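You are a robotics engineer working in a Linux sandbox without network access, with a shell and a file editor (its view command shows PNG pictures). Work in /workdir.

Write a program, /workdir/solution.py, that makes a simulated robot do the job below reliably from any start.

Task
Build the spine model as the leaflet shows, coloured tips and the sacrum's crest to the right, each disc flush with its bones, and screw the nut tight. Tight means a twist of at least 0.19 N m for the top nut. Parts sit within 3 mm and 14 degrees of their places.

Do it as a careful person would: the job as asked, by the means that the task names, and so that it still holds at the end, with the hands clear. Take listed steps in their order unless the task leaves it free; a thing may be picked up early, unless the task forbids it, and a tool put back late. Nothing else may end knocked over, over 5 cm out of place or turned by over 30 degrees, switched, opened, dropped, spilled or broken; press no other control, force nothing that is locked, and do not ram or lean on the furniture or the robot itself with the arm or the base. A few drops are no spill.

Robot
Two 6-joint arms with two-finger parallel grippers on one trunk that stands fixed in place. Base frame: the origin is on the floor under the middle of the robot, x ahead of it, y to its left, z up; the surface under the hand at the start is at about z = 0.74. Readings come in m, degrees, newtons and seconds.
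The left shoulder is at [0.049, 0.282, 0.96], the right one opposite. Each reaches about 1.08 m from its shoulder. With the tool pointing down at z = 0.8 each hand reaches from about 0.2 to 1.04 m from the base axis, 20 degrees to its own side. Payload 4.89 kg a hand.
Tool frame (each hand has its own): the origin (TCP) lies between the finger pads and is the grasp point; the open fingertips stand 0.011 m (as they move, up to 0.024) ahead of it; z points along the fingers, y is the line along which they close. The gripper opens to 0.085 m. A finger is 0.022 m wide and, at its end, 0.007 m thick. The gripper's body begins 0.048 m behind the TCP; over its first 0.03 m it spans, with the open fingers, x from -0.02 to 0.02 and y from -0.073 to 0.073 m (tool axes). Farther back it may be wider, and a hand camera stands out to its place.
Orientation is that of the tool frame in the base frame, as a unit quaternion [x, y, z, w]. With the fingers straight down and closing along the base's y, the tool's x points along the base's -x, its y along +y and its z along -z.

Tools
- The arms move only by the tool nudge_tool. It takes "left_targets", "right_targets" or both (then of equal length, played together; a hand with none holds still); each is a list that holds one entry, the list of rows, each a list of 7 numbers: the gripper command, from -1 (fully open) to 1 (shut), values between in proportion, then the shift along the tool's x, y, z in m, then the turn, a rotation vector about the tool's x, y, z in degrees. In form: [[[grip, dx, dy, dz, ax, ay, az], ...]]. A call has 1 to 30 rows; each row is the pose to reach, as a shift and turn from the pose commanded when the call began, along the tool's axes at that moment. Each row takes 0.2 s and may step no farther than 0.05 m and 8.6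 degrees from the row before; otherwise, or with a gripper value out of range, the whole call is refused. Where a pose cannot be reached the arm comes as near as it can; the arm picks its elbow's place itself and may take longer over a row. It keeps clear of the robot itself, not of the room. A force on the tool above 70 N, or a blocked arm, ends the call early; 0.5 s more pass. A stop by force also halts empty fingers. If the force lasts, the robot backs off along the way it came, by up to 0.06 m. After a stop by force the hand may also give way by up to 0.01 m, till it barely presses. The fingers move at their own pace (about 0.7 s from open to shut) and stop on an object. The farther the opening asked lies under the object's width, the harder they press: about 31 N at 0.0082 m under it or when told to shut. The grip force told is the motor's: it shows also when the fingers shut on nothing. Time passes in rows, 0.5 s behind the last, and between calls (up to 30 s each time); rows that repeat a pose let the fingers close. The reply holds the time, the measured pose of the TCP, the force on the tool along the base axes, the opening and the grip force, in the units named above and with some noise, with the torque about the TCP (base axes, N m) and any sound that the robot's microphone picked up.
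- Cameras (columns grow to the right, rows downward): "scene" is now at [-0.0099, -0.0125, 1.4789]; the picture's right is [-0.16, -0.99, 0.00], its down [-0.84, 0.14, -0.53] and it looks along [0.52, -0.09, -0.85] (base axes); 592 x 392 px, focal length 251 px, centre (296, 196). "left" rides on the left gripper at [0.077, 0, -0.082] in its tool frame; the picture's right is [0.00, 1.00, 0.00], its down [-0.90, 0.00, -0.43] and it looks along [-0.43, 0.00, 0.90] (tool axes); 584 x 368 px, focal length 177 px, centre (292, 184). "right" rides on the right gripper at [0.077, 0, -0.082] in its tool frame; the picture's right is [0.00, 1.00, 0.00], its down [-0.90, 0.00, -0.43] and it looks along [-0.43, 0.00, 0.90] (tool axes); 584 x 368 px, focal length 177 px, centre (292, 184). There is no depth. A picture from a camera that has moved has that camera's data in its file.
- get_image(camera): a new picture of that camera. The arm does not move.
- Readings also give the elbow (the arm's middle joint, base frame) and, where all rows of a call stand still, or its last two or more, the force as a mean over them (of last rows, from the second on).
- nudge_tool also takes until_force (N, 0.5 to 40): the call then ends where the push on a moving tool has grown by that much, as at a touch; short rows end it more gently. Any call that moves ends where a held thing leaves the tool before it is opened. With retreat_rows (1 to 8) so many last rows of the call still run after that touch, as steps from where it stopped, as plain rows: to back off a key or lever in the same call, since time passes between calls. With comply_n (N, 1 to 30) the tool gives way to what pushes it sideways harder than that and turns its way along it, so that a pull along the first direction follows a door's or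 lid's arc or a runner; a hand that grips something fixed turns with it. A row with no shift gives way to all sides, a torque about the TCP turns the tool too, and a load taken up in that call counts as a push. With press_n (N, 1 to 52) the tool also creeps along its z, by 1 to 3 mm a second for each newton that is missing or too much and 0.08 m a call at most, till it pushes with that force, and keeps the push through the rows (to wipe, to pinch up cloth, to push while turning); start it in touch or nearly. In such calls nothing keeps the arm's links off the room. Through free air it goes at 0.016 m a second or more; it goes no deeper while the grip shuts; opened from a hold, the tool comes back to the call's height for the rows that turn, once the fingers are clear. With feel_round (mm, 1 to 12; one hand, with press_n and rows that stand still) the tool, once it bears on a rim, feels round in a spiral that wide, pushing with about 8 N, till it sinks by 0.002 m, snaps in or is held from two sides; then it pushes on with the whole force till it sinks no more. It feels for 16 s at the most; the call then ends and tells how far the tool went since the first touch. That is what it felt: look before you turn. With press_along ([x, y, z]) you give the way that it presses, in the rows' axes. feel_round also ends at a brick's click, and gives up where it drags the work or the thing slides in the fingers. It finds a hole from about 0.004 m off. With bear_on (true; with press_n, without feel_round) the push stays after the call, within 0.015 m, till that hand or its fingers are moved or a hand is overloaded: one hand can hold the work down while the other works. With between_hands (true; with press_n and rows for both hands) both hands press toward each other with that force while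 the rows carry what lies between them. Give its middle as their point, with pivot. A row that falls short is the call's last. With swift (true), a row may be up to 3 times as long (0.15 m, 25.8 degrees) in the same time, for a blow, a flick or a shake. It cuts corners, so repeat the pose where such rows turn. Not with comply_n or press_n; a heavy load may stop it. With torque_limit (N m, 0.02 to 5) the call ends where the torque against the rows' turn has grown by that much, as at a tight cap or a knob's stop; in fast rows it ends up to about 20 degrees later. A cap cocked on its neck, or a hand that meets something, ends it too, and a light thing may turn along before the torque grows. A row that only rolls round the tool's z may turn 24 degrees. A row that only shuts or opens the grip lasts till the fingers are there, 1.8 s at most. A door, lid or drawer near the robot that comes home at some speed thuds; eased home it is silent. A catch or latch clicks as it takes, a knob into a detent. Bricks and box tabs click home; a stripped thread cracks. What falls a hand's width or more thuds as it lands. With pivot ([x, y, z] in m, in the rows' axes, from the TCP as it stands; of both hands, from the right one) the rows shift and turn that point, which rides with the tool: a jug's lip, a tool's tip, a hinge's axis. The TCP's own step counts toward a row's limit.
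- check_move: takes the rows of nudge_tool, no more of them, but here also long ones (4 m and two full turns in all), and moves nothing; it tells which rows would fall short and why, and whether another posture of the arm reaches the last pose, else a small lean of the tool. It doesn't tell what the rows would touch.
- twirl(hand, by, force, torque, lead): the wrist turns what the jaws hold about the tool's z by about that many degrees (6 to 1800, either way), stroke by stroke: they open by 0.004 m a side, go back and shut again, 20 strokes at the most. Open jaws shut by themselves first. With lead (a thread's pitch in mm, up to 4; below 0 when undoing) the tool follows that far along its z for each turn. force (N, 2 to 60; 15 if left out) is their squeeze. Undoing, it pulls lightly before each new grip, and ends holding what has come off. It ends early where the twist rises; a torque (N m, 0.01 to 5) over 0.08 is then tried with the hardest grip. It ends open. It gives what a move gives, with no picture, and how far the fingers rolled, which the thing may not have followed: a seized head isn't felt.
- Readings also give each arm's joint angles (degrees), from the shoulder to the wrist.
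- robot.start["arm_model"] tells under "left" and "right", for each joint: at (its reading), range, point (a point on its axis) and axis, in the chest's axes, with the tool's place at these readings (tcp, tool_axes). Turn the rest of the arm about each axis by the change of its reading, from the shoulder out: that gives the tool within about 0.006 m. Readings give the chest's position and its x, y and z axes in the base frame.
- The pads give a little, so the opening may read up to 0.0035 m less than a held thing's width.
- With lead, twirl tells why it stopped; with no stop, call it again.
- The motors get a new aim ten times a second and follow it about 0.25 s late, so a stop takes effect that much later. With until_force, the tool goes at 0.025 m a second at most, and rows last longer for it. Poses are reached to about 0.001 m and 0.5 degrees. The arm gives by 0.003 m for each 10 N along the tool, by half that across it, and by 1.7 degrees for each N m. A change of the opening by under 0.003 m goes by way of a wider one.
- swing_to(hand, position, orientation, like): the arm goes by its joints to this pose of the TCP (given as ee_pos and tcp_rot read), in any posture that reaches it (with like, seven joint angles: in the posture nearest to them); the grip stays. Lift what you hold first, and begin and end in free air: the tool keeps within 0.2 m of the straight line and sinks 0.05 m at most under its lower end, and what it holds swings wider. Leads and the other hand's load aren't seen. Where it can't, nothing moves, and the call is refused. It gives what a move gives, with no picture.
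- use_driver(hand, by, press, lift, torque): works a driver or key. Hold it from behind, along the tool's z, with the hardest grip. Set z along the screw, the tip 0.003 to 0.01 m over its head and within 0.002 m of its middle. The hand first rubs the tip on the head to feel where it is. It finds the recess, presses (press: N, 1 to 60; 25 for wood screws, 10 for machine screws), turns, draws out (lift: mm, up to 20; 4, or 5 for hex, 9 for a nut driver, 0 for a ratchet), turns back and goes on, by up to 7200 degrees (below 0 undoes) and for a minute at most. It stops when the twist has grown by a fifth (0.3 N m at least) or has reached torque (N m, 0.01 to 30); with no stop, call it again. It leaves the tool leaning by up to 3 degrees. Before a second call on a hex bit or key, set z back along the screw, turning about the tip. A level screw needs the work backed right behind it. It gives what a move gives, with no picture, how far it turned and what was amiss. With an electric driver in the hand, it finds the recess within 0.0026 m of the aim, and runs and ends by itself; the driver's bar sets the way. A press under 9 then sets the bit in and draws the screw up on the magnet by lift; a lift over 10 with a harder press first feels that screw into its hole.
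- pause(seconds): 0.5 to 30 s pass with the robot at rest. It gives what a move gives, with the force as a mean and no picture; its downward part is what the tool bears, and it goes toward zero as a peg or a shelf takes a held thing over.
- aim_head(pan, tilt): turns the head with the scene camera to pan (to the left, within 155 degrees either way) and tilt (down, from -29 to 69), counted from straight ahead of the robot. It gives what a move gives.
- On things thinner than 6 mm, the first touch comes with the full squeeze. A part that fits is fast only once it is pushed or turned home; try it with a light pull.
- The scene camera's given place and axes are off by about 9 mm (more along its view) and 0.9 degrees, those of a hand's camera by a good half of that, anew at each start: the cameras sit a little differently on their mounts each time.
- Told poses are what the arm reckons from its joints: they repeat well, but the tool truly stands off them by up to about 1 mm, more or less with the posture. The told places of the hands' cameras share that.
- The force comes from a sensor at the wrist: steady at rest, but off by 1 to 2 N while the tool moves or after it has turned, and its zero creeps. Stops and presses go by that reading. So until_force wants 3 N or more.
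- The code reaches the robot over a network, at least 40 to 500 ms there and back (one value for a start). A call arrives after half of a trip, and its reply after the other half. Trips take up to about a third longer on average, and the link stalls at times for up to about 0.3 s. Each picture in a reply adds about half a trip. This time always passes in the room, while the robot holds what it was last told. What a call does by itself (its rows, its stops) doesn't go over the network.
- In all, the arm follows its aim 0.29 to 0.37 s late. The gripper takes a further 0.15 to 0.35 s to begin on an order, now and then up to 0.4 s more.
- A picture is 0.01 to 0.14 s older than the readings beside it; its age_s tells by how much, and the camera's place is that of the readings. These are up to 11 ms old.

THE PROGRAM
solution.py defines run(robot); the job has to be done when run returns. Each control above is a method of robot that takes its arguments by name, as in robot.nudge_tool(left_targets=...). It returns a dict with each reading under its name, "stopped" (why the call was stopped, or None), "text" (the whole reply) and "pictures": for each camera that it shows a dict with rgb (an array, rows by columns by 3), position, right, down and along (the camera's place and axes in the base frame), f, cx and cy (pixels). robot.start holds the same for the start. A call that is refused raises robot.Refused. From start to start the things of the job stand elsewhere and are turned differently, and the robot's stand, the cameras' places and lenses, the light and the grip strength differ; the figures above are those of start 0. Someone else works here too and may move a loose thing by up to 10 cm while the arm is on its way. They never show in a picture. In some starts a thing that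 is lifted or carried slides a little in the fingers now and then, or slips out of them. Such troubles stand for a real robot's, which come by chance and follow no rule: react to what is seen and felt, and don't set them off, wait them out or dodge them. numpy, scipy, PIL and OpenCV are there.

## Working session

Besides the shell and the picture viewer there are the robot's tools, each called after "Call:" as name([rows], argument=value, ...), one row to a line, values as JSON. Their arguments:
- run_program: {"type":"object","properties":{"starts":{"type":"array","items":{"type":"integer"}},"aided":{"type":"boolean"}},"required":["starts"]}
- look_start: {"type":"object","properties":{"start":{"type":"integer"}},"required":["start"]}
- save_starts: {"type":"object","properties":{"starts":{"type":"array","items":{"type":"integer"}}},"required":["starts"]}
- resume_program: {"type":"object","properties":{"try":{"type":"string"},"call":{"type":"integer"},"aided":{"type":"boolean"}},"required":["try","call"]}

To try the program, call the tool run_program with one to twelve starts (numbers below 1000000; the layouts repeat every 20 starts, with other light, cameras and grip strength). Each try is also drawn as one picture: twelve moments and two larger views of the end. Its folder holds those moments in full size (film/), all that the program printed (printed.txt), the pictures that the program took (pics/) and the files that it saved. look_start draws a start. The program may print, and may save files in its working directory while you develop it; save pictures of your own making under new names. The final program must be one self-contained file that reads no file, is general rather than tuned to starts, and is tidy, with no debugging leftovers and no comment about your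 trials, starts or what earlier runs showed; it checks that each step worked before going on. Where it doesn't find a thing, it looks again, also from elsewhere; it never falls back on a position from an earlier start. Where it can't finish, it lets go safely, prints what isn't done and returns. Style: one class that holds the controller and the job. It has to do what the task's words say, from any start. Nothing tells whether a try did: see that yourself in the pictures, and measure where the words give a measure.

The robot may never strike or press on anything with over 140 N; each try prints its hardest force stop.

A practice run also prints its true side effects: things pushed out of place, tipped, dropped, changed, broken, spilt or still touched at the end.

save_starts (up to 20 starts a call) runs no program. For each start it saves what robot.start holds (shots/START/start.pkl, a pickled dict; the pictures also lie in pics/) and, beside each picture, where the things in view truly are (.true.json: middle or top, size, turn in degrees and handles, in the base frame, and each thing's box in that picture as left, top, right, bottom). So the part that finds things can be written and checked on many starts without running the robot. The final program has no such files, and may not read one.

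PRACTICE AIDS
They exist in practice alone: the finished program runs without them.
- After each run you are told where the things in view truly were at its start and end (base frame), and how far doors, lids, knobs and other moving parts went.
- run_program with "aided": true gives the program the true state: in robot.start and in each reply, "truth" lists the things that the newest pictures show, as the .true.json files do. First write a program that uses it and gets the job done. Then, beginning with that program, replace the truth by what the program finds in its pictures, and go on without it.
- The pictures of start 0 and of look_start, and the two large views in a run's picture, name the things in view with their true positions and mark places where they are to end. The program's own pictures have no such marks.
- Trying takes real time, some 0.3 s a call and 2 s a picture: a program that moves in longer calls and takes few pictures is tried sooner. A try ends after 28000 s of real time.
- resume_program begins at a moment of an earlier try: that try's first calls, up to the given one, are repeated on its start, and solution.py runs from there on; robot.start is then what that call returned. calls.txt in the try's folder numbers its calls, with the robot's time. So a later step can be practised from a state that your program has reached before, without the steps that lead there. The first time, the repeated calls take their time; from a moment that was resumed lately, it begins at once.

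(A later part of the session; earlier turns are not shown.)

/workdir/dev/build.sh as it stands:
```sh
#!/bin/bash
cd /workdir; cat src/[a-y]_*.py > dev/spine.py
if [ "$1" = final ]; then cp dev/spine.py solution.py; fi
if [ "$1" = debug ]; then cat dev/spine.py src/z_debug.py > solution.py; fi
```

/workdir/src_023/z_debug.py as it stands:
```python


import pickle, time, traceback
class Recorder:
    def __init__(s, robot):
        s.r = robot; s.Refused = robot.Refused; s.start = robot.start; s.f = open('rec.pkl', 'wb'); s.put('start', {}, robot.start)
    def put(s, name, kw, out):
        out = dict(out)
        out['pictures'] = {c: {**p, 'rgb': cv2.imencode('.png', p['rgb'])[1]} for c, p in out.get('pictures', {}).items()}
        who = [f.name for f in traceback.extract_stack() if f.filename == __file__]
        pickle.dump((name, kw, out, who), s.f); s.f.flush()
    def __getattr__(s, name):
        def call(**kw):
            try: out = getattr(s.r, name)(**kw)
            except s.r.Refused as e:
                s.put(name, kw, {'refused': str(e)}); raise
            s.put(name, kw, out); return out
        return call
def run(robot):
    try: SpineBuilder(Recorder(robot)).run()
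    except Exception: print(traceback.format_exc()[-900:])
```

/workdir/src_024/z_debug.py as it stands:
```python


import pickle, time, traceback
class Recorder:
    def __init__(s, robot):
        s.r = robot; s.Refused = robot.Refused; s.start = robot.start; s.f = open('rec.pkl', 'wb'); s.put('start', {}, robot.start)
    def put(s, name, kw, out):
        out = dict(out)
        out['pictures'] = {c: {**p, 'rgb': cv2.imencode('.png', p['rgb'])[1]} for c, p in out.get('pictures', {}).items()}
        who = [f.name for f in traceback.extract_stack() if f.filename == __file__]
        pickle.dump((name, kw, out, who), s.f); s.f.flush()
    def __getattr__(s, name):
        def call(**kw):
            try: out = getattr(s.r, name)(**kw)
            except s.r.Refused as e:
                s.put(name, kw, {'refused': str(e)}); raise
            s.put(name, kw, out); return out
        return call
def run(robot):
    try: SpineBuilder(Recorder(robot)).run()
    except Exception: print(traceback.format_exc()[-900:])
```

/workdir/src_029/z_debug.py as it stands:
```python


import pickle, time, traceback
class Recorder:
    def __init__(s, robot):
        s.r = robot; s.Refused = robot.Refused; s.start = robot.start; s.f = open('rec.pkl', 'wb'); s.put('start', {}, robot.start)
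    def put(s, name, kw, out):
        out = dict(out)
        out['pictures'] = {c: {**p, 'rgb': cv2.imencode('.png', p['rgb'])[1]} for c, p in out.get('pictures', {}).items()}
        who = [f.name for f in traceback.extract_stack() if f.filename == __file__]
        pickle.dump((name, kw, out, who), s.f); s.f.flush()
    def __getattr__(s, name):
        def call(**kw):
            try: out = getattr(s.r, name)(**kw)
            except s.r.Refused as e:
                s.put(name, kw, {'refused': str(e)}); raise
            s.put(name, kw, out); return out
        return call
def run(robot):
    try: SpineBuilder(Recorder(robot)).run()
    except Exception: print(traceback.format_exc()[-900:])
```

```bash
cd /workdir/dev && export OMP_NUM_THREADS=1 && timeout 500 python replay.py 031_start300 | tail -20; cat tw.py; ls -d ../tries/031* 2>/dev/null || ls .. ; cat replay.py
```

```text
182 284.7 r thread>feel_past>dip [ 464.5  -52.  1026.5] F [0.5, -0.4, 0.7] w 0.0507 stopped in row 9 (right hand): the force on the tool changed by as much as was asked; the commanded pose now l  
224 347.0 r thread>feel_past>dip [ 475.5  -62.2 1026.5] F [-0.1, 0.4, 0.4] w 0.0328 stopped in row 9 (right hand): the force on the tool changed by as much as was asked; the commanded pose now l  
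225 349.5 r thread>feel_past>dip [ 476.1  -61.4 1027.1] F [-0.6, -0.8, -0.2] w 0.0328 stopped in row 9 (right hand): the force on the tool changed by as much as was asked; the commanded pose now l  
226 352.0 r thread>feel_past>dip [ 475.4  -62.4 1026.4] F [-0.1, -0.1, 1.3] w 0.0328 stopped in row 9 (right hand): the force on the tool changed by as much as was asked; the commanded pose now l  
227 354.7 r thread>feel_past>dip [ 475.5  -62.6 1026.4] F [-0.5, 0.1, 0.4] w 0.0328 stopped in row 10 (right hand): the force on the tool changed by as much as was asked; the commanded pose now   
228 357.2 r thread>feel_past>dip [ 475.9  -61.9 1026.9] F [-0.6, -0.7, -0.1] w 0.0328 stopped in row 9 (right hand): the force on the tool changed by as much as was asked; the commanded pose now l  
311 486.8 r thread>feel_past>dip [ 475.2  -62.  1025.7] F [-1.0, 0.8, 0.1] w 0.0328 stopped in row 10 (right hand): the force on the tool changed by as much as was asked; the commanded pose now   
312 489.4 r thread>feel_past>dip [ 475.6  -61.1 1026.4] F [-0.9, -0.6, 0.6] w 0.0328 stopped in row 9 (right hand): the force on the tool changed by as much as was asked; the commanded pose now l  
528 835.8 r thread>feel_past>dip [ 465.8  -56.  1030.4] F [0.1, -0.5, 0.4] w 0.0416 stopped in row 9 (right hand): the force on the tool changed by as much as was asked; the commanded pose now l  
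556 886.0 r put_down>glide [ 356.9 -340.   779.1] F [0.6, -0.3, 0.0] w 0.0255 stopped in row 24 (right hand): the force on the tool changed by as much as was asked; the commanded pose now   
593 940.0 r screw_on>dip [ 463.7  -58.3 1049.4] F [-0.1, 0.0, 0.0] w 0.0255 stopped in row 10 (right hand): the force on the tool changed by as much as was asked; the commanded pose now   
594 942.5 r screw_on>feel_past>dip [ 461.5  -62.3 1049.3] F [0.6, 0.2, 0.6] w 0.0255 stopped in row 9 (right hand): the force on the tool changed by as much as was asked; the commanded pose now l  
595 945.4 r screw_on>feel_past>dip [ 462.2  -62.6 1048.1] F [-0.1, -0.1, 0.3] w 0.0255 stopped in row 10 (right hand): the force on the tool changed by as much as was asked; the commanded pose now   
596 948.2 r screw_on>feel_past>dip [ 462.2  -63.  1048. ] F [1.0, 0.0, 0.3] w 0.0255 stopped in row 10 (right hand): the force on the tool changed by as much as was asked; the commanded pose now   
597 951.8 r screw_on>feel_past>dip [ 464.   -62.5 1043.1] F [3.2, 0.4, 0.7] w 0.0255 stopped in row 13 (right hand): the force on the tool changed by as much as was asked; the commanded pose now   
604 1125.7 r screw_on>tighten [ 465.1  -62.3 1037.2] F [-0.3, 2.7, 0.2] w 0.0387 it turns too hard, or the strokes slip, at about 0.23 N m  379.0
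606 1193.7 r screw_on>tighten [ 464.8  -62.4 1038.4] F [0.6, -2.0, -0.4] w 0.0387 it turns too hard, or the strokes slip, at about 0.26 N m  533.0
608 1225.4 r screw_on>tighten [ 464.4  -62.1 1038.7] F [-0.2, 0.1, -0.8] w 0.0393 it turns too hard, or the strokes slip, at about 0.25 N m  173.0
610 1256.3 r screw_on>tighten [ 464.6  -62.4 1039.2] F [-0.1, -0.5, 0.8] w 0.0387 it turns too hard, or the strokes slip, at about 0.28 N m  154.0
615 1263.0 r screw_on>tighten><genexpr>>resists_twist [ 464.6  -62.6 1038.3] F [0.2, -0.2, -0.2] w 0.0255 stopped in row 2 (right hand): the torque grew by the amount asked; the commanded pose is now the measured one  
import pickle,glob,sys
for d in sorted(glob.glob('/workdir/runs/'+sys.argv[1])):
    f=open(d+'/rec.pkl','rb'); i=0; out=[]; F=[0]; t=0
    while 1:
        try: n,kw,o,who=pickle.load(f)
        except EOFError: break
        if 'pick_up' in who and 'set_grip' in who: F.append(max(o['left_finger_force'],o['right_finger_force']))
        if n=='twirl':
            h=kw['hand']; out.append('%d/%.0fs%s'%(o.get('fingers rolled'),o['t']-t,'' if not o['stopped'] else ' T' if 'asked' in o['stopped'] else ' S'+o['stopped'][-8:-4]))
            if str(i) in sys.argv[2:]: print(o['text'])
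        t=o.get('t',0) or t
        i+=1
    print(d[-12:],max(F),out)
dev
pics
runs
shots
solution.py
src
src_013
src_018
src_020
src_023
src_024
src_029
start0
tab.py
"replay.py RUN [-v]: runs the run's own program on its recorded replies, and logs"
from h import *
import types,traceback
def records(run):
    R=[]
    with open(f'/workdir/runs/{run}/rec.pkl','rb') as f:
        while 1:
            try: R.append(pickle.load(f))
            except Exception: return R
def decode(out): return {**out,'pictures':{c:{**p,'rgb':cv2.imdecode(p['rgb'],1)} for c,p in out.get('pictures',{}).items()}}
def calls(run,a=0,b=None,only=False):
    for i,(n,kw,o,who) in list(enumerate(records(run)))[a:b]:
        h=kw.get('hand') or kw.get('camera') or next((k.split('_')[0] for k in kw if 'targets' in k),None) or locals().get('h') or 'left'
        if only and not(o.get('stopped') or o.get('heard') or 'refused' in o or 'fall short' in o.get('text','')): continue
        w='>'.join(x for x in who if x not in('run','build','call','put','follow','advance','__init__'))
        if 't' in o and h!='scene': print(i,o['t'],h[0],w,np.round(np.array(o[h+'_ee_pos'])*1000,1),'F',o[h+'_ft_force'],'w',o[h+'_grip_width'],(o['stopped'] or '')[:110],o.get('heard') or '',o.get('fingers rolled',''))
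        else: print(i,n,w,o.get('refused') or (o['text'][:150] if 'fall' in o['text'] else ''))
if __name__=='__main__':
    calls(sys.argv[1],*map(int,sys.argv[2:4]),only=len(sys.argv)==2)
class End(BaseException): pass
class Player:
    class Refused(Exception): pass
    def __init__(s,run,stop=None): s.R=records(run); s.i=0; s.start=decode(s.R[0][2]); s.stop=stop or len(s.R); s.truth=[]
    def __getattr__(s,name):
        def call(**kw):
            s.i+=1
            if s.i>=s.stop: raise End
            n,k,o,_=s.R[s.i]
            if n!=name: print('DIVERGED',s.i,n,name); raise End
            if 'refused' in o: raise s.Refused(o['refused'])
            if n=='get_image': s.truth=o.get('truth',[])
            return decode(o)
        return call
def replay(run,stop=None,own=True,hook=None):
    "returns the builder and {call: snapshot at each picture}"
    m=types.ModuleType('m'); m.__file__='m'
    if own: exec(open(f'/workdir/runs/{run}/solution.py').read(),m.__dict__)
    else: m=sp
    p=Player(run,stop); b=getattr(m,'X',m.SpineBuilder)(p); m.print=lambda *a,**k:0; shots={}; vo=b.view_of
    def view_of(c,pic):
        v=vo(c,pic); v.call=p.i; v.truth=p.truth; v.hand=c; v.who=[x for x in p.R[p.i][3] if x not in('run','build','call','put','advance','look')]
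        cp=lambda t:t and Record(**{k:x for k,x in vars(t).items()})
        v.load=cp(b.load); v.stand=cp(b.stand); v.stack=[cp(t) for t in b.stack]; v.loose=[cp(t) for t in b.loose]; shots[p.i]=v; return v
    b.view_of=view_of
    if hook: hook(m,b,p)
    try: b.run()
    except End: pass
    return m,b,shots
def where(v,name,near=None):
    T=[t for t in v.truth if name in t['name']]
    if near is not None: T=sorted(T,key=lambda t:length(t['centre']-near))[:1]
    return [(t['centre'],t['yaw'],t['tilt']) for t in T]
```

```bash
cd /workdir && dev/build.sh final && awk 'length>110' solution.py | wc -l && wc -l solution.py && python -m py_compile solution.py && (python -m pyflakes solution.py 2>&1 | head) ; grep -n -i -E "truth|pickle|open\(|imwrite|debug|Recorder|trial|start [0-9]" solution.py; diff dev/final_029.py solution.py; ls runs | tail -3; sed -n 1,130p solution.py
```

```text
0
1604 solution.py
python3.13: No module named pyflakes
1456c1456
<             middle += give * force @ (self.tool @ measured)[:3, :3]
---
>             middle = np.clip(middle + give * force @ (self.tool @ measured)[:3, :3], -2 * MM, 2 * MM)
1595c1595
<         except (RuntimeError, LookupError, self.robot.Refused) as trouble:
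---
>         except Exception as trouble:  # whatever ends the job, the hand still lets go safely
031_start315
031_start317
031_start318
"""Builds the lower spine model on its rod stand and tightens the top nut.

Things are found by their colours and then measured by fitting their outlines to the hand cameras'
pictures.  Poses are 4 x 4 matrices in metres; the shapes are written down in millimetres.
"""
from collections import Counter
from contextlib import suppress
from functools import lru_cache
from itertools import islice, product
from types import SimpleNamespace as Record

import cv2
import numpy as np
from scipy.spatial import ConvexHull, cKDTree
from scipy.spatial.transform import Rotation

MM = 0.001
UP = np.array([0.0, 0.0, 1.0])


# ---------------------------------------------------------------------------------- geometry

def shift(*offset):
    pose = np.eye(4)
    pose[:3, 3] = np.ravel(offset)
    return pose


def spin(degrees):
    """The turn by a rotation vector."""
    pose = np.eye(4)
    pose[:3, :3] = cv2.Rodrigues(np.radians(np.array(degrees, float)))[0]
    return pose


def turn(axis, degrees):
    return spin(np.eye(3)["xyz".index(axis)] * degrees)


def lying(tilt, side):
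    """The turn that tilts a thing so that its side in this direction comes up."""
    return turn("y", -tilt) @ turn("z", -side)


def turn_of(pose):
    return Rotation.from_matrix(pose[:3, :3]).as_rotvec(degrees=True)


def at(pose, position):
    """The same orientation at another position."""
    pose = pose.copy()
    pose[:3, 3] = position
    return pose


def inverse(pose):
    return np.linalg.inv(pose)


def apply(pose, points):
    return points @ pose[:3, :3].T + pose[:3, 3]


def length(vectors):
    return np.linalg.norm(vectors, axis=-1)


def tilt_of(pose):
    return np.degrees(np.arccos(np.clip(pose[2, 2], -1, 1)))


def yaw_of(pose):
    return np.degrees(np.arctan2(pose[1, 0] - pose[0, 1], pose[0, 0] + pose[1, 1]))


def levelled(pose, height):
    return at(turn("z", yaw_of(pose)), [pose[0, 3], pose[1, 3], height])


def apart(first, second):
    """How far two hand poses differ, heights aside, in metres."""
    return length((first - second)[:2, 3]) + 0.1 * length((first - second)[:3, :3].ravel())


def paced(poses):
    """Thins a dense row of poses out to steps that the arm takes in one row each."""
    poses = np.array(poses)
    steps = np.diff(poses, axis=0)
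    turns = np.degrees(length(steps[:, :3, :3].reshape(-1, 9)) / np.sqrt(2))
    sizes = np.maximum(length(steps[:, :3, 3]) / 0.047, turns / 8.3)
    if sizes.sum() < 0.01:
        return []
    kept, run = [], 0.0
    for pose, size in zip(poses, sizes):
        if run + size > 1:
            kept.append(pose)
            run = 0.0
        run += size
    return kept + [poses[-1]] * 2


def grid(*axes):
    return np.stack(np.meshgrid(*axes, indexing="ij"), -1).astype(float)


def points_of(*axes):
    return grid(*axes).reshape(-1, len(axes))


def box_round(points):
    return np.array([points.min(0), points.max(0)])


def box_gap(boxes, points):
    """The least distance from any point to any box, below zero inside."""
    beyond = np.maximum(boxes[:, :1] - points, points - boxes[:, 1:])
    return (length(beyond.clip(0)) + beyond.max(-1).clip(None, 0)).min(initial=1.0)


# ------------------------------------------------------------------------------ arms and hands

SIDES = {"left": 1, "right": -1}
SHOULDER = np.array([0.06, 0.42, 0.96])
UPPER_ARM, FOREARM, WRIST_OFFSET, WRIST_LINK, HAND_LENGTH = 0.425, 0.392, 0.134, 0.1, 0.242
JOINT_RANGES = np.array([[-165, -90, 14, -60, 20, -170], [165, 107, 158, 268, 160, 170]])
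DOWN = np.diag([-1.0, 1.0, -1.0, 1.0])
PARKED = {"left": at(DOWN, [0.53, 0.58, 1.15]), "right": at(DOWN, [0.45, -0.72, 1.15])}
WIDE_OPEN = 0.085
LENS = np.array([0.077, 0.0, -0.082])
CAMERA = shift(0.080, 0, -0.100) @ turn("y", -25.5)
```

```bash
cd /workdir && cp solution.py dev/final_032.py && rm -rf src_032 && cp -r src src_032 && echo saved
```

```text
saved
```

Call:
run_program(starts=[400,402,404,405,406,408,409,412,413,416,417,419])

```text
start 400: the program ran to its end; ended at 1166 s after 640 calls; force stops 0; side effects: none; picture: runs/032_start400/film.png
truly, at the start (base frame, m): model sacrum middle [0.587, -0.004, 0.779], turned -90.0 degrees; spinal disc middle [0.371, -0.045, 0.754], turned -163.0 degrees; red-tipped vertebra middle [0.351, -0.328, 0.764], turned -170.0 degrees; spinal disc middle [0.558, -0.206, 0.754], turned -123.0 degrees; orange-tipped vertebra middle [0.491, 0.149, 0.764], turned 104.0 degrees; spinal disc middle [0.434, -0.197, 0.754], turned 50.0 degrees; yellow-tipped vertebra middle [0.6, -0.308, 0.764], turned -90.0 degrees; spinal disc middle [0.457, 0.058, 0.754], turned -94.0 degrees; green-tipped vertebra middle [0.339, 0.141, 0.764], turned 75.0 degrees; spinal disc middle [0.621, 0.216, 0.754], turned 139.0 degrees; blue-tipped vertebra middle [0.49, -0.314, 0.764], turned -90.0 degrees; top nut middle [0.583, -0.116, 0.756], turned -169.0 degrees; idler gear middle [0.595, -0.46, 0.75], turned -90.0 degrees; kneading disc middle [0.488, -0.475, 0.751], turned -90.0 degrees; drive gear middle [0.6, -0.55, 0.761], turned -90.0 degrees; kneading disc middle [0.37, -0.475, 0.751], turned -90.0 degrees
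truly, at the end (base frame, m): model sacrum middle [0.465, -0.072, 0.797], turned -90.0 degrees; spinal disc middle [0.465, -0.063, 0.975], turned 89.0 degrees; red-tipped vertebra middle [0.465, -0.085, 0.852], turned -90.0 degrees; orange-tipped vertebra middle [0.465, -0.082, 0.888], turned -90.0 degrees; yellow-tipped vertebra middle [0.465, -0.081, 0.924], turned -91.0 degrees; spinal disc middle [0.465, -0.063, 0.832], turned 92.0 degrees; green-tipped vertebra middle [0.465, -0.083, 0.96], turned -91.0 degrees; spinal disc middle [0.465, -0.063, 0.939], turned 89.0 degrees; blue-tipped vertebra middle [0.464, -0.087, 0.996], turned -91.0 degrees; top nut middle [0.465, -0.063, 1.014], turned -94.0 degrees; machine housing middle [0.461, -0.66, 0.765], turned -90.0 degrees; massage knob middle [0.341, -0.69, 0.753], turned 90.0 degrees; massage knob middle [0.341, -0.63, 0.753], turned 90.0 degrees; drive gear middle [0.6, -0.73, 0.761], turned -90.0 degrees; gear motor middle [0.59, -0.64, 0.76], turned -90.0 degrees; massage knob middle [0.341, -0.57, 0.753], turned 90.0 degrees
Trying again: the fingers have not shut to the top nut's width.
The spine model is built and its nut is tight.

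start 402: the program ran to its end; ended at 1482 s after 723 calls; force stops 0; side effects: none; picture: runs/032_start402/film.png
truly, at the start (base frame, m): model sacrum middle [0.651, 0.06, 0.779], turned -44.0 degrees; spinal disc middle [0.395, 0.182, 0.754], turned -45.0 degrees; red-tipped vertebra middle [0.399, -0.245, 0.764], turned 7.0 degrees; spinal disc middle [0.565, -0.11, 0.754], turned -100.0 degrees; orange-tipped vertebra middle [0.589, 0.296, 0.764], turned 116.0 degrees; spinal disc middle [0.497, -0.11, 0.754], turned 140.0 degrees; yellow-tipped vertebra middle [0.66, -0.158, 0.764], turned 14.0 degrees; spinal disc middle [0.534, 0.153, 0.754], turned 12.0 degrees; green-tipped vertebra middle [0.391, 0.293, 0.764], turned -166.0 degrees; spinal disc middle [0.696, 0.242, 0.754], turned -44.0 degrees; blue-tipped vertebra middle [0.54, -0.214, 0.764], turned -90.0 degrees; top nut middle [0.648, -0.061, 0.756], turned -36.0 degrees; idler gear middle [0.645, -0.36, 0.75], turned -90.0 degrees; rod stand middle [0.515, 0.025, 0.884], turned -90.0 degrees; spine kit board middle [0.535, 0.025, 0.75], turned -90.0 degrees; kneading disc middle [0.538, -0.375, 0.751], turned -90.0 degrees
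truly, at the end (base frame, m): model sacrum middle [0.514, 0.029, 0.797], turned -90.0 degrees; red-tipped vertebra middle [0.515, 0.015, 0.852], turned -90.0 degrees; orange-tipped vertebra middle [0.515, 0.018, 0.888], turned -90.0 degrees; spinal disc middle [0.515, 0.037, 0.939], turned 87.0 degrees; yellow-tipped vertebra middle [0.515, 0.019, 0.924], turned -90.0 degrees; spinal disc middle [0.515, 0.037, 0.975], turned 90.0 degrees; green-tipped vertebra middle [0.514, 0.017, 0.96], turned -90.0 degrees; blue-tipped vertebra middle [0.515, 0.013, 0.996], turned -91.0 degrees; top nut middle [0.515, 0.037, 1.014], turned -68.0 degrees; massage knob middle [0.391, -0.59, 0.753], turned 90.0 degrees; machine housing middle [0.511, -0.56, 0.765], turned -90.0 degrees; massage knob middle [0.391, -0.53, 0.753], turned 90.0 degrees
Trying again: the fingers have not shut to the top nut's width.
The spine model is built and its nut is tight.

start 404: the program ran to its end; ended at 1465 s after 733 calls; force stops 0; side effects: none; picture: runs/032_start404/film.png
truly, at the start (base frame, m): model sacrum middle [0.685, 0.073, 0.779], turned -166.0 degrees; spinal disc middle [0.391, 0.133, 0.754], turned -151.0 degrees; red-tipped vertebra middle [0.399, -0.235, 0.764], turned -64.0 degrees; spinal disc middle [0.555, -0.194, 0.754], turned 128.0 degrees; orange-tipped vertebra middle [0.612, 0.288, 0.764], turned -10.0 degrees; spinal disc middle [0.465, -0.11, 0.754], turned -80.0 degrees; yellow-tipped vertebra middle [0.668, -0.26, 0.764], turned 154.0 degrees; spinal disc middle [0.533, 0.15, 0.754], turned -64.0 degrees; green-tipped vertebra middle [0.417, 0.281, 0.764], turned -176.0 degrees; spinal disc middle [0.709, 0.26, 0.752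], turned 178.0 degrees; blue-tipped vertebra middle [0.383, -0.054, 0.764], turned -89.0 degrees; top nut middle [0.609, -0.02, 0.756], turned -133.0 degrees; rod stand middle [0.515, 0.025, 0.884], turned -90.0 degrees; kneading disc middle [0.538, -0.375, 0.751], turned -90.0 degrees; idler gear middle [0.645, -0.36, 0.75], turned -90.0 degrees; spine kit board middle [0.535, 0.025, 0.75], turned -90.0 degrees
truly, at the end (base frame, m): model sacrum middle [0.515, 0.029, 0.797], turned -90.0 degrees; spinal disc middle [0.515, 0.038, 0.939], turned -90.0 degrees; red-tipped vertebra middle [0.515, 0.015, 0.852], turned -91.0 degrees; orange-tipped vertebra middle [0.514, 0.019, 0.888], turned -91.0 degrees; yellow-tipped vertebra middle [0.515, 0.02, 0.924], turned -90.0 degrees; green-tipped vertebra middle [0.515, 0.018, 0.96], turned -91.0 degrees; spinal disc middle [0.515, 0.037, 0.975], turned -91.0 degrees; blue-tipped vertebra middle [0.515, 0.014, 0.996], turned -91.0 degrees; top nut middle [0.515, 0.037, 1.014], turned 74.0 degrees; massage knob middle [0.391, -0.59, 0.753], turned 90.0 degrees; machine housing middle [0.511, -0.56, 0.765], turned -90.0 degrees; massage knob middle [0.391, -0.53, 0.753], turned 90.0 degrees
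Trying again: the fingers have not shut to the teal disc's width.
Trying again: the top nut lies differently from what was planned for.
The spine model is built and its nut is tight.

start 405: the program ran to its end; ended at 1288 s after 610 calls; force stops 0; side effects: none; picture: runs/032_start405/film.png
truly, at the start (base frame, m): model sacrum middle [0.612, 0.048, 0.779], turned -88.0 degrees; spinal disc middle [0.309, -0.031, 0.752], turned 56.0 degrees; red-tipped vertebra middle [0.33, -0.143, 0.764], turned -180.0 degrees; spinal disc middle [0.515, -0.21, 0.754], turned -100.0 degrees; orange-tipped vertebra middle [0.496, 0.162, 0.764], turned 174.0 degrees; spinal disc middle [0.438, -0.202, 0.754], turned 49.0 degrees; yellow-tipped vertebra middle [0.615, -0.204, 0.764], turned 100.0 degrees; spinal disc middle [0.465, 0.05, 0.754], turned -60.0 degrees; green-tipped vertebra middle [0.37, 0.16, 0.764], turned -90.0 degrees; spinal disc middle [0.632, 0.111, 0.754], turned 84.0 degrees; blue-tipped vertebra middle [0.573, -0.337, 0.764], turned 44.0 degrees; top nut middle [0.653, -0.119, 0.756], turned 145.0 degrees; idler gear middle [0.595, -0.46, 0.75], turned -90.0 degrees; spine leaflet middle [0.823, -0.117, 0.873], turned -85.0 degrees; kneading disc middle [0.488, -0.475, 0.751], turned -90.0 degrees; drive gear middle [0.6, -0.55, 0.761], turned -90.0 degrees
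truly, at the end (base frame, m): model sacrum middle [0.465, -0.072, 0.797], turned -90.0 degrees; spinal disc middle [0.465, -0.063, 0.939], turned 89.0 degrees; red-tipped vertebra middle [0.465, -0.085, 0.852], turned -90.0 degrees; orange-tipped vertebra middle [0.465, -0.082, 0.888], turned -91.0 degrees; spinal disc middle [0.465, -0.063, 0.903], turned -89.0 degrees; yellow-tipped vertebra middle [0.465, -0.081, 0.924], turned -91.0 degrees; green-tipped vertebra middle [0.465, -0.083, 0.96], turned -90.0 degrees; spinal disc middle [0.465, -0.063, 0.975], turned -90.0 degrees; blue-tipped vertebra middle [0.465, -0.087, 0.996], turned -91.0 degrees; top nut middle [0.465, -0.063, 1.014], turned 132.0 degrees; machine housing middle [0.461, -0.66, 0.765], turned -90.0 degrees; massage knob middle [0.341, -0.69, 0.753], turned 90.0 degrees; massage knob middle [0.341, -0.63, 0.753], turned 90.0 degrees; drive gear middle [0.6, -0.73, 0.761], turned -90.0 degrees; gear motor middle [0.59, -0.64, 0.76], turned -90.0 degrees; massage knob middle [0.341, -0.57, 0.753], turned 90.0 degrees
The spine model is built and its nut is tight.

start 406: the program ran to its end; ended at 1356 s after 675 calls; force stops 0; side effects: none; picture: runs/032_start406/film.png
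truly, at the start (base frame, m): model sacrum middle [0.767, -0.003, 0.779], turned -122.0 degrees; spinal disc middle [0.517, 0.035, 0.754], turned 12.0 degrees; red-tipped vertebra middle [0.528, -0.299, 0.764], turned -90.0 degrees; spinal disc middle [0.675, -0.142, 0.754], turned 26.0 degrees; orange-tipped vertebra middle [0.616, 0.195, 0.764], turned -67.0 degrees; spinal disc middle [0.565, -0.16, 0.754], turned -80.0 degrees; yellow-tipped vertebra middle [0.75, -0.258, 0.764], turned -90.0 degrees; spinal disc middle [0.591, 0.089, 0.754], turned -9.0 degrees; green-tipped vertebra middle [0.48, 0.211, 0.764], turned 149.0 degrees; spinal disc middle [0.744, 0.194, 0.754], turned -89.0 degrees; blue-tipped vertebra middle [0.64, -0.264, 0.764], turned -90.0 degrees; top nut middle [0.732, -0.126, 0.756], turned 69.0 degrees; kneading disc middle [0.638, -0.425, 0.751], turned -90.0 degrees; kneading disc middle [0.52, -0.425, 0.751], turned -90.0 degrees; idler gear middle [0.745, -0.41, 0.75], turned -90.0 degrees; rod stand middle [0.615, -0.025, 0.884], turned -90.0 degrees
truly, at the end (base frame, m): model sacrum middle [0.616, -0.022, 0.797], turned -91.0 degrees; spinal disc middle [0.615, -0.013, 0.939], turned 86.0 degrees; red-tipped vertebra middle [0.614, -0.035, 0.852], turned -92.0 degrees; spinal disc middle [0.615, -0.013, 0.868], turned -92.0 degrees; orange-tipped vertebra middle [0.614, -0.032, 0.888], turned -92.0 degrees; spinal disc middle [0.615, -0.013, 0.832], turned 88.0 degrees; yellow-tipped vertebra middle [0.614, -0.031, 0.924], turned -92.0 degrees; spinal disc middle [0.615, -0.013, 0.903], turned 88.0 degrees; green-tipped vertebra middle [0.614, -0.033, 0.96], turned -92.0 degrees; spinal disc middle [0.615, -0.013, 0.975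], turned 88.0 degrees; blue-tipped vertebra middle [0.614, -0.037, 0.996], turned -92.0 degrees; top nut middle [0.615, -0.013, 1.014], turned -6.0 degrees; massage knob middle [0.491, -0.64, 0.753], turned 90.0 degrees; massage knob middle [0.491, -0.58, 0.753], turned 90.0 degrees; machine housing middle [0.611, -0.61, 0.765], turned -90.0 degrees; massage knob middle [0.491, -0.52, 0.753], turned 90.0 degrees
Trying again: the teal disc does not lie as expected.
The spine model is built and its nut is tight.

start 408: the program ran to its end; ended at 1160 s after 660 calls; force stops 0; side effects: none; picture: runs/032_start408/film.png
truly, at the start (base frame, m): model sacrum middle [0.585, 0.157, 0.779], turned -90.0 degrees; spinal disc middle [0.338, 0.125, 0.754], turned -76.0 degrees; red-tipped vertebra middle [0.358, -0.219, 0.764], turned -143.0 degrees; spinal disc middle [0.49, -0.109, 0.754], turned 129.0 degrees; orange-tipped vertebra middle [0.517, 0.327, 0.762], turned -87.0 degrees; spinal disc middle [0.415, -0.11, 0.754], turned -80.0 degrees; yellow-tipped vertebra middle [0.632, -0.238, 0.764], turned 179.0 degrees; spinal disc middle [0.446, 0.173, 0.754], turned 59.0 degrees; green-tipped vertebra middle [0.353, 0.242, 0.764], turned 78.0 degrees; spinal disc middle [0.625, 0.307, 0.754], turned 70.0 degrees; blue-tipped vertebra middle [0.517, -0.195, 0.764], turned 169.0 degrees; top nut middle [0.647, -0.086, 0.756], turned 109.0 degrees; rod stand middle [0.465, 0.025, 0.884], turned -90.0 degrees; spine kit board middle [0.485, 0.025, 0.75], turned -90.0 degrees; idler gear middle [0.595, -0.36, 0.75], turned -90.0 degrees; kneading disc middle [0.488, -0.375, 0.751], turned -90.0 degrees
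truly, at the end (base frame, m): model sacrum middle [0.465, 0.029, 0.797], turned -90.0 degrees; red-tipped vertebra middle [0.465, 0.015, 0.852], turned -90.0 degrees; orange-tipped vertebra middle [0.465, 0.018, 0.888], turned -90.0 degrees; spinal disc middle [0.465, 0.037, 0.939], turned -89.0 degrees; yellow-tipped vertebra middle [0.464, 0.019, 0.924], turned -91.0 degrees; spinal disc middle [0.465, 0.037, 0.903], turned -91.0 degrees; green-tipped vertebra middle [0.465, 0.017, 0.96], turned -90.0 degrees; spinal disc middle [0.465, 0.037, 0.975], turned -90.0 degrees; blue-tipped vertebra middle [0.465, 0.013, 0.996], turned -90.0 degrees; top nut middle [0.465, 0.037, 1.014], turned -77.0 degrees; machine housing middle [0.461, -0.56, 0.765], turned -90.0 degrees; massage knob middle [0.341, -0.59, 0.753], turned 90.0 degrees; drive gear middle [0.6, -0.63, 0.761], turned -90.0 degrees
The spine model is built and its nut is tight.

start 409: the program ran to its end; ended at 1519 s after 742 calls; force stops 0; side effects: none; picture: runs/032_start409/film.png
truly, at the start (base frame, m): model sacrum middle [0.612, 0.014, 0.779], turned 100.0 degrees; spinal disc middle [0.349, -0.048, 0.754], turned 48.0 degrees; red-tipped vertebra middle [0.362, -0.38, 0.764], turned 102.0 degrees; spinal disc middle [0.484, -0.265, 0.754], turned 151.0 degrees; orange-tipped vertebra middle [0.497, 0.177, 0.764], turned 25.0 degrees; spinal disc middle [0.415, -0.26, 0.754], turned -80.0 degrees; yellow-tipped vertebra middle [0.6, -0.358, 0.764], turned -90.0 degrees; spinal disc middle [0.465, 0.0, 0.754], turned -60.0 degrees; green-tipped vertebra middle [0.345, 0.17, 0.767], turned -117.0 degrees; spinal disc middle [0.597, 0.19, 0.75], turned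 -73.0 degrees; blue-tipped vertebra middle [0.49, -0.364, 0.764], turned -90.0 degrees; top nut middle [0.584, -0.211, 0.756], turned 46.0 degrees; idler gear middle [0.595, -0.51, 0.75], turned -90.0 degrees; rod stand middle [0.465, -0.125, 0.884], turned -90.0 degrees; drive gear middle [0.6, -0.6, 0.761], turned -90.0 degrees; kneading disc middle [0.488, -0.525, 0.751], turned -90.0 degrees
truly, at the end (base frame, m): model sacrum middle [0.465, -0.121, 0.797], turned -90.0 degrees; spinal disc middle [0.465, -0.113, 0.832], turned -91.0 degrees; red-tipped vertebra middle [0.465, -0.135, 0.852], turned -91.0 degrees; spinal disc middle [0.465, -0.113, 0.868], turned -91.0 degrees; orange-tipped vertebra middle [0.465, -0.132, 0.888], turned -91.0 degrees; spinal disc middle [0.465, -0.113, 0.939], turned -91.0 degrees; yellow-tipped vertebra middle [0.465, -0.131, 0.924], turned -91.0 degrees; spinal disc middle [0.465, -0.113, 0.904], turned -91.0 degrees; green-tipped vertebra middle [0.465, -0.133, 0.96], turned -92.0 degrees; spinal disc middle [0.465, -0.113, 0.975], turned 89.0 degrees; blue-tipped vertebra middle [0.465, -0.137, 0.996], turned -92.0 degrees; top nut middle [0.465, -0.113, 1.014], turned 43.0 degrees; machine housing middle [0.461, -0.71, 0.765], turned -90.0 degrees; massage knob middle [0.341, -0.74, 0.753], turned 90.0 degrees; massage knob middle [0.341, -0.68, 0.753], turned 90.0 degrees; gear motor middle [0.59, -0.69, 0.76], turned -90.0 degrees
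Trying again: the teal disc has left the fingers.
The spine model is built and its nut is tight.

start 412: the program ran to its end; ended at 1395 s after 740 calls; force stops 0; side effects: none; picture: runs/032_start412/film.png
truly, at the start (base frame, m): model sacrum middle [0.662, -0.011, 0.779], turned -146.0 degrees; spinal disc middle [0.414, -0.058, 0.754], turned -143.0 degrees; red-tipped vertebra middle [0.381, -0.393, 0.764], turned -63.0 degrees; spinal disc middle [0.583, -0.249, 0.754], turned 87.0 degrees; orange-tipped vertebra middle [0.541, 0.172, 0.762], turned -98.0 degrees; spinal disc middle [0.481, -0.255, 0.754], turned -84.0 degrees; yellow-tipped vertebra middle [0.664, -0.352, 0.764], turned 56.0 degrees; spinal disc middle [0.542, 0.029, 0.754], turned -83.0 degrees; green-tipped vertebra middle [0.405, 0.153, 0.764], turned -72.0 degrees; spinal disc middle [0.686, 0.17, 0.754], turned 93.0 degrees; blue-tipped vertebra middle [0.53, -0.373, 0.764], turned -43.0 degrees; top nut middle [0.641, -0.151, 0.756], turned -103.0 degrees; idler gear middle [0.645, -0.51, 0.75], turned -90.0 degrees; spine leaflet middle [0.855, -0.186, 0.873], turned -92.0 degrees; rod stand middle [0.515, -0.125, 0.884], turned -90.0 degrees; kneading disc middle [0.538, -0.525, 0.751], turned -90.0 degrees
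truly, at the end (base frame, m): model sacrum middle [0.515, -0.121, 0.797], turned -90.0 degrees; spinal disc middle [0.515, -0.113, 0.904], turned -89.0 degrees; red-tipped vertebra middle [0.515, -0.134, 0.852], turned -91.0 degrees; spinal disc middle [0.515, -0.112, 0.868], turned -91.0 degrees; orange-tipped vertebra middle [0.515, -0.132, 0.888], turned -90.0 degrees; spinal disc middle [0.515, -0.112, 0.975], turned -90.0 degrees; yellow-tipped vertebra middle [0.515, -0.13, 0.924], turned -90.0 degrees; spinal disc middle [0.515, -0.112, 0.832], turned 90.0 degrees; green-tipped vertebra middle [0.515, -0.132, 0.96], turned -90.0 degrees; spinal disc middle [0.515, -0.112, 0.939], turned 90.0 degrees; blue-tipped vertebra middle [0.515, -0.136, 0.996], turned -91.0 degrees; top nut middle [0.515, -0.113, 1.014], turned -83.0 degrees; massage knob middle [0.391, -0.74, 0.753], turned 90.0 degrees; machine housing middle [0.511, -0.71, 0.765], turned -90.0 degrees; massage knob middle [0.391, -0.68, 0.753], turned 90.0 degrees; massage knob middle [0.391, -0.62, 0.753], turned 90.0 degrees
Trying again: the fingers have not shut to the top nut's width.
The spine model is built and its nut is tight.

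start 413: the program ran to its end; ended at 1118 s after 629 calls; force stops 0; side effects: none; picture: runs/032_start413/film.png
truly, at the start (base frame, m): model sacrum middle [0.588, 0.036, 0.779], turned 82.0 degrees; spinal disc middle [0.394, 0.047, 0.754], turned -66.0 degrees; red-tipped vertebra middle [0.379, -0.348, 0.764], turned -87.0 degrees; spinal disc middle [0.51, -0.252, 0.754], turned -123.0 degrees; orange-tipped vertebra middle [0.485, 0.161, 0.764], turned -90.0 degrees; spinal disc middle [0.418, -0.225, 0.754], turned -44.0 degrees; yellow-tipped vertebra middle [0.585, -0.355, 0.764], turned -87.0 degrees; spinal disc middle [0.484, 0.073, 0.754], turned -90.0 degrees; green-tipped vertebra middle [0.367, 0.207, 0.764], turned 147.0 degrees; spinal disc middle [0.583, 0.139, 0.754], turned -7.0 degrees; blue-tipped vertebra middle [0.328, -0.18, 0.764], turned -169.0 degrees; top nut middle [0.579, -0.109, 0.756], turned 3.0 degrees; idler gear middle [0.595, -0.46, 0.75], turned -90.0 degrees; kneading disc middle [0.488, -0.475, 0.751], turned -90.0 degrees; spine leaflet middle [0.793, -0.147, 0.873], turned -84.0 degrees; drive gear middle [0.6, -0.55, 0.761], turned -90.0 degrees
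truly, at the end (base frame, m): model sacrum middle [0.465, -0.071, 0.797], turned -90.0 degrees; red-tipped vertebra middle [0.465, -0.085, 0.852], turned -90.0 degrees; orange-tipped vertebra middle [0.465, -0.082, 0.888], turned -91.0 degrees; spinal disc middle [0.465, -0.063, 0.975], turned -92.0 degrees; yellow-tipped vertebra middle [0.465, -0.081, 0.924], turned -90.0 degrees; spinal disc middle [0.465, -0.063, 0.832], turned 90.0 degrees; green-tipped vertebra middle [0.465, -0.083, 0.96], turned -89.0 degrees; spinal disc middle [0.465, -0.063, 0.939], turned 91.0 degrees; blue-tipped vertebra middle [0.464, -0.087, 0.996], turned -92.0 degrees; top nut middle [0.465, -0.063, 1.014], turned 178.0 degrees; machine housing middle [0.461, -0.66, 0.765], turned -90.0 degrees; massage knob middle [0.341, -0.69, 0.753], turned 90.0 degrees; massage knob middle [0.341, -0.63, 0.753], turned 90.0 degrees; gear motor middle [0.59, -0.64, 0.76], turned -90.0 degrees; drive gear middle [0.6, -0.73, 0.761], turned -90.0 degrees; massage knob middle [0.341, -0.57, 0.753], turned 90.0 degrees
The spine model is built and its nut is tight.

start 416: the program ran to its end; ended at 3702 s after 2165 calls; force stops 0; side effects: none; picture: runs/032_start416/film.png
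truly, at the start (base frame, m): model sacrum middle [0.668, 0.102, 0.779], turned -13.0 degrees; spinal disc middle [0.458, 0.069, 0.754], turned -174.0 degrees; red-tipped vertebra middle [0.431, -0.054, 0.764], turned -9.0 degrees; spinal disc middle [0.624, -0.163, 0.754], turned 76.0 degrees; orange-tipped vertebra middle [0.608, 0.231, 0.764], turned 179.0 degrees; spinal disc middle [0.505, -0.232, 0.754], turned 90.0 degrees; yellow-tipped vertebra middle [0.713, -0.235, 0.764], turned -176.0 degrees; spinal disc middle [0.575, 0.116, 0.754], turned -51.0 degrees; green-tipped vertebra middle [0.492, 0.225, 0.764], turned 79.0 degrees; spinal disc middle [0.745, 0.151, 0.754], turned 73.0 degrees; blue-tipped vertebra middle [0.59, -0.264, 0.764], turned -90.0 degrees; top nut middle [0.73, -0.087, 0.756], turned -13.0 degrees; idler gear middle [0.695, -0.41, 0.75], turned -90.0 degrees; kneading disc middle [0.588, -0.425, 0.751], turned -90.0 degrees; drive gear middle [0.7, -0.5, 0.761], turned -90.0 degrees; kneading disc middle [0.47, -0.425, 0.751], turned -90.0 degrees
truly, at the end (base frame, m): model sacrum middle [0.563, -0.02, 0.797], turned -89.0 degrees; spinal disc middle [0.563, -0.011, 0.832], turned -89.0 degrees; red-tipped vertebra middle [0.564, -0.033, 0.852], turned -89.0 degrees; spinal disc middle [0.563, -0.012, 0.868], turned -85.0 degrees; orange-tipped vertebra middle [0.564, -0.03, 0.888], turned -89.0 degrees; spinal disc middle [0.563, -0.012, 0.904], turned 93.0 degrees; yellow-tipped vertebra middle [0.565, -0.03, 0.924], turned -84.0 degrees; spinal disc middle [0.563, -0.012, 0.975], turned 92.0 degrees; green-tipped vertebra middle [0.563, -0.032, 0.96], turned -89.0 degrees; spinal disc middle [0.563, -0.012, 0.939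], turned -89.0 degrees; blue-tipped vertebra middle [0.564, -0.036, 0.996], turned -89.0 degrees; top nut middle [0.563, -0.012, 1.02], turned 32.0 degrees; massage knob middle [0.441, -0.64, 0.753], turned 90.0 degrees; massage knob middle [0.441, -0.58, 0.753], turned 90.0 degrees; machine housing middle [0.561, -0.61, 0.765], turned -90.0 degrees; massage knob middle [0.441, -0.52, 0.753], turned 90.0 degrees
Trying again: the teal disc has left the fingers.
Trying again: the teal disc has left the fingers.
Trying again: the top nut has left the fingers.
Trying again: the top nut does not lie as expected.
Trying again: the top nut does not lie as expected.
Trying again: the top nut does not lie as expected.
Trying again: the top nut does not lie as expected.
Trying again: the top nut does not lie as expected.
Trying again: the top nut does not lie as expected.
Trying again: the top nut does not lie as expected.
Trying again: the top nut does not lie as expected.
Trying again: the top nut lies differently from what was planned for.
Trying again: the top nut does not lie as expected.
Trying again: the top nut does not lie as expected.
Trying again: the top nut does not lie as expected.
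Trying again: the top nut does not lie as expected.
Trying again: the top nut does not lie as expected.
Trying again: the top nut lies differently from what was planned for.
Trying again: the top nut does not lie as expected.
Trying again: the top nut does not lie as expected.
Trying again: the top nut does not lie as expected.
Trying again: the top nut lies differently from what was planned for.
Not done, as the top nut could not be fitted. Still to fit: top nut.

start 417: the program ran to its end; ended at 1279 s after 622 calls; force stops 0; side effects: none; picture: runs/032_start417/film.png
truly, at the start (base frame, m): model sacrum middle [0.662, 0.125, 0.779], turned 144.0 degrees; spinal disc middle [0.373, 0.047, 0.754], turned -149.0 degrees; red-tipped vertebra middle [0.388, -0.231, 0.764], turned -30.0 degrees; spinal disc middle [0.565, -0.11, 0.754], turned -100.0 degrees; orange-tipped vertebra middle [0.535, 0.328, 0.762], turned -121.0 degrees; spinal disc middle [0.465, -0.11, 0.754], turned -80.0 degrees; yellow-tipped vertebra middle [0.656, -0.19, 0.764], turned -179.0 degrees; spinal disc middle [0.515, 0.15, 0.754], turned -60.0 degrees; green-tipped vertebra middle [0.381, 0.198, 0.764], turned 107.0 degrees; spinal disc middle [0.665, 0.278, 0.754], turned 10.0 degrees; blue-tipped vertebra middle [0.522, -0.25, 0.764], turned -161.0 degrees; top nut middle [0.688, -0.072, 0.756], turned 149.0 degrees; rod stand middle [0.515, 0.025, 0.884], turned -90.0 degrees; idler gear middle [0.645, -0.36, 0.75], turned -90.0 degrees; spine kit board middle [0.535, 0.025, 0.75], turned -90.0 degrees; kneading disc middle [0.538, -0.375, 0.751], turned -90.0 degrees
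truly, at the end (base frame, m): model sacrum middle [0.514, 0.029, 0.797], turned -90.0 degrees; red-tipped vertebra middle [0.514, 0.015, 0.852], turned -92.0 degrees; spinal disc middle [0.515, 0.037, 0.868], turned 90.0 degrees; orange-tipped vertebra middle [0.515, 0.018, 0.888], turned -90.0 degrees; spinal disc middle [0.515, 0.037, 0.939], turned -91.0 degrees; yellow-tipped vertebra middle [0.515, 0.019, 0.924], turned -91.0 degrees; spinal disc middle [0.515, 0.037, 0.975], turned 90.0 degrees; green-tipped vertebra middle [0.515, 0.017, 0.96], turned -91.0 degrees; spinal disc middle [0.515, 0.037, 0.904], turned 90.0 degrees; blue-tipped vertebra middle [0.515, 0.014, 0.996], turned -90.0 degrees; top nut middle [0.515, 0.037, 1.014], turned 28.0 degrees; massage knob middle [0.391, -0.59, 0.753], turned 90.0 degrees; machine housing middle [0.511, -0.56, 0.765], turned -90.0 degrees; massage knob middle [0.391, -0.53, 0.753], turned 90.0 degrees
The spine model is built and its nut is tight.

start 419: the program ran to its end; ended at 1124 s after 624 calls; force stops 0; side effects: none; picture: runs/032_start419/film.png
truly, at the start (base frame, m): model sacrum middle [0.65, 0.072, 0.779], turned 133.0 degrees; spinal disc middle [0.398, 0.145, 0.754], turned -25.0 degrees; red-tipped vertebra middle [0.422, -0.26, 0.764], turned 175.0 degrees; spinal disc middle [0.539, -0.118, 0.754], turned 48.0 degrees; orange-tipped vertebra middle [0.535, 0.261, 0.764], turned -90.0 degrees; spinal disc middle [0.45, -0.141, 0.754], turned 29.0 degrees; yellow-tipped vertebra middle [0.662, -0.271, 0.764], turned 16.0 degrees; spinal disc middle [0.515, 0.15, 0.754], turned -60.0 degrees; green-tipped vertebra middle [0.42, 0.26, 0.764], turned -90.0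 degrees; spinal disc middle [0.666, 0.241, 0.754], turned -37.0 degrees; blue-tipped vertebra middle [0.54, -0.214, 0.764], turned -90.0 degrees; top nut middle [0.634, -0.015, 0.756], turned 135.0 degrees; rod stand middle [0.515, 0.025, 0.884], turned -90.0 degrees; idler gear middle [0.645, -0.36, 0.75], turned -90.0 degrees; kneading disc middle [0.538, -0.375, 0.751], turned -90.0 degrees; spine kit board middle [0.535, 0.025, 0.75], turned -90.0 degrees
truly, at the end (base frame, m): model sacrum middle [0.515, 0.029, 0.797], turned -90.0 degrees; red-tipped vertebra middle [0.515, 0.015, 0.852], turned -90.0 degrees; orange-tipped vertebra middle [0.515, 0.018, 0.888], turned -90.0 degrees; spinal disc middle [0.515, 0.037, 0.975], turned 90.0 degrees; yellow-tipped vertebra middle [0.515, 0.019, 0.924], turned -90.0 degrees; green-tipped vertebra middle [0.515, 0.017, 0.96], turned -90.0 degrees; blue-tipped vertebra middle [0.515, 0.013, 0.996], turned -90.0 degrees; top nut middle [0.515, 0.037, 1.014], turned -22.0 degrees; massage knob middle [0.391, -0.59, 0.753], turned 90.0 degrees; machine housing middle [0.511, -0.56, 0.765], turned -90.0 degrees; massage knob middle [0.391, -0.53, 0.753], turned 90.0 degrees
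The spine model is built and its nut is tight.
```

```bash
cd /workdir && ls runs/032_start416 && ls runs/032_start416/pics | wc -l && grep -n -i -E "left the|slip|thud|heard" runs/032_start416/calls.txt | head -20; head -5 runs/032_start416/calls.txt; sed -n 308,325p src/e_builder.py; nproc; uptime
```

```text
calls.txt
film
film.png
pics
printed.txt
solution.py
902
1 1.2 s nudge_tool
2 1.4 s check_move
3 4.0 s nudge_tool
4 5.1 s nudge_tool
5 5.3 s check_move
        for part in self.stack:
            part.pose = stand.pose @ part.seat

    def find(self):
        """Looks again, from other places each time, if a thing is lost or a needed one is unknown."""
        for offset in ((0, 0, 0), (-0.04, 0.12, 0.05), (0.04, -0.08, 0.12), None):
            at_hand = self.stand and any(part.shape is self.due for part in self.loose)
            if at_hand and len(self.missing()) <= self.unseen:
                return
            if offset:
                views = self.look_round(offset)
                self.forget([thing for thing in self.things() if is_gone(views, thing)])
                if self.stand and self.due is not NUT and self.due in self.missing():
                    self.is_seated(views)
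                self.identify(views, thorough=True)
        raise LookupError(f"the {self.due.name if self.stand else 'stand'} is nowhere to be seen")

    def keep_track(self, view, but):
2
 17:34:09 up 20:22,  0 users,  load average: 0.03, 0.38, 0.67
```

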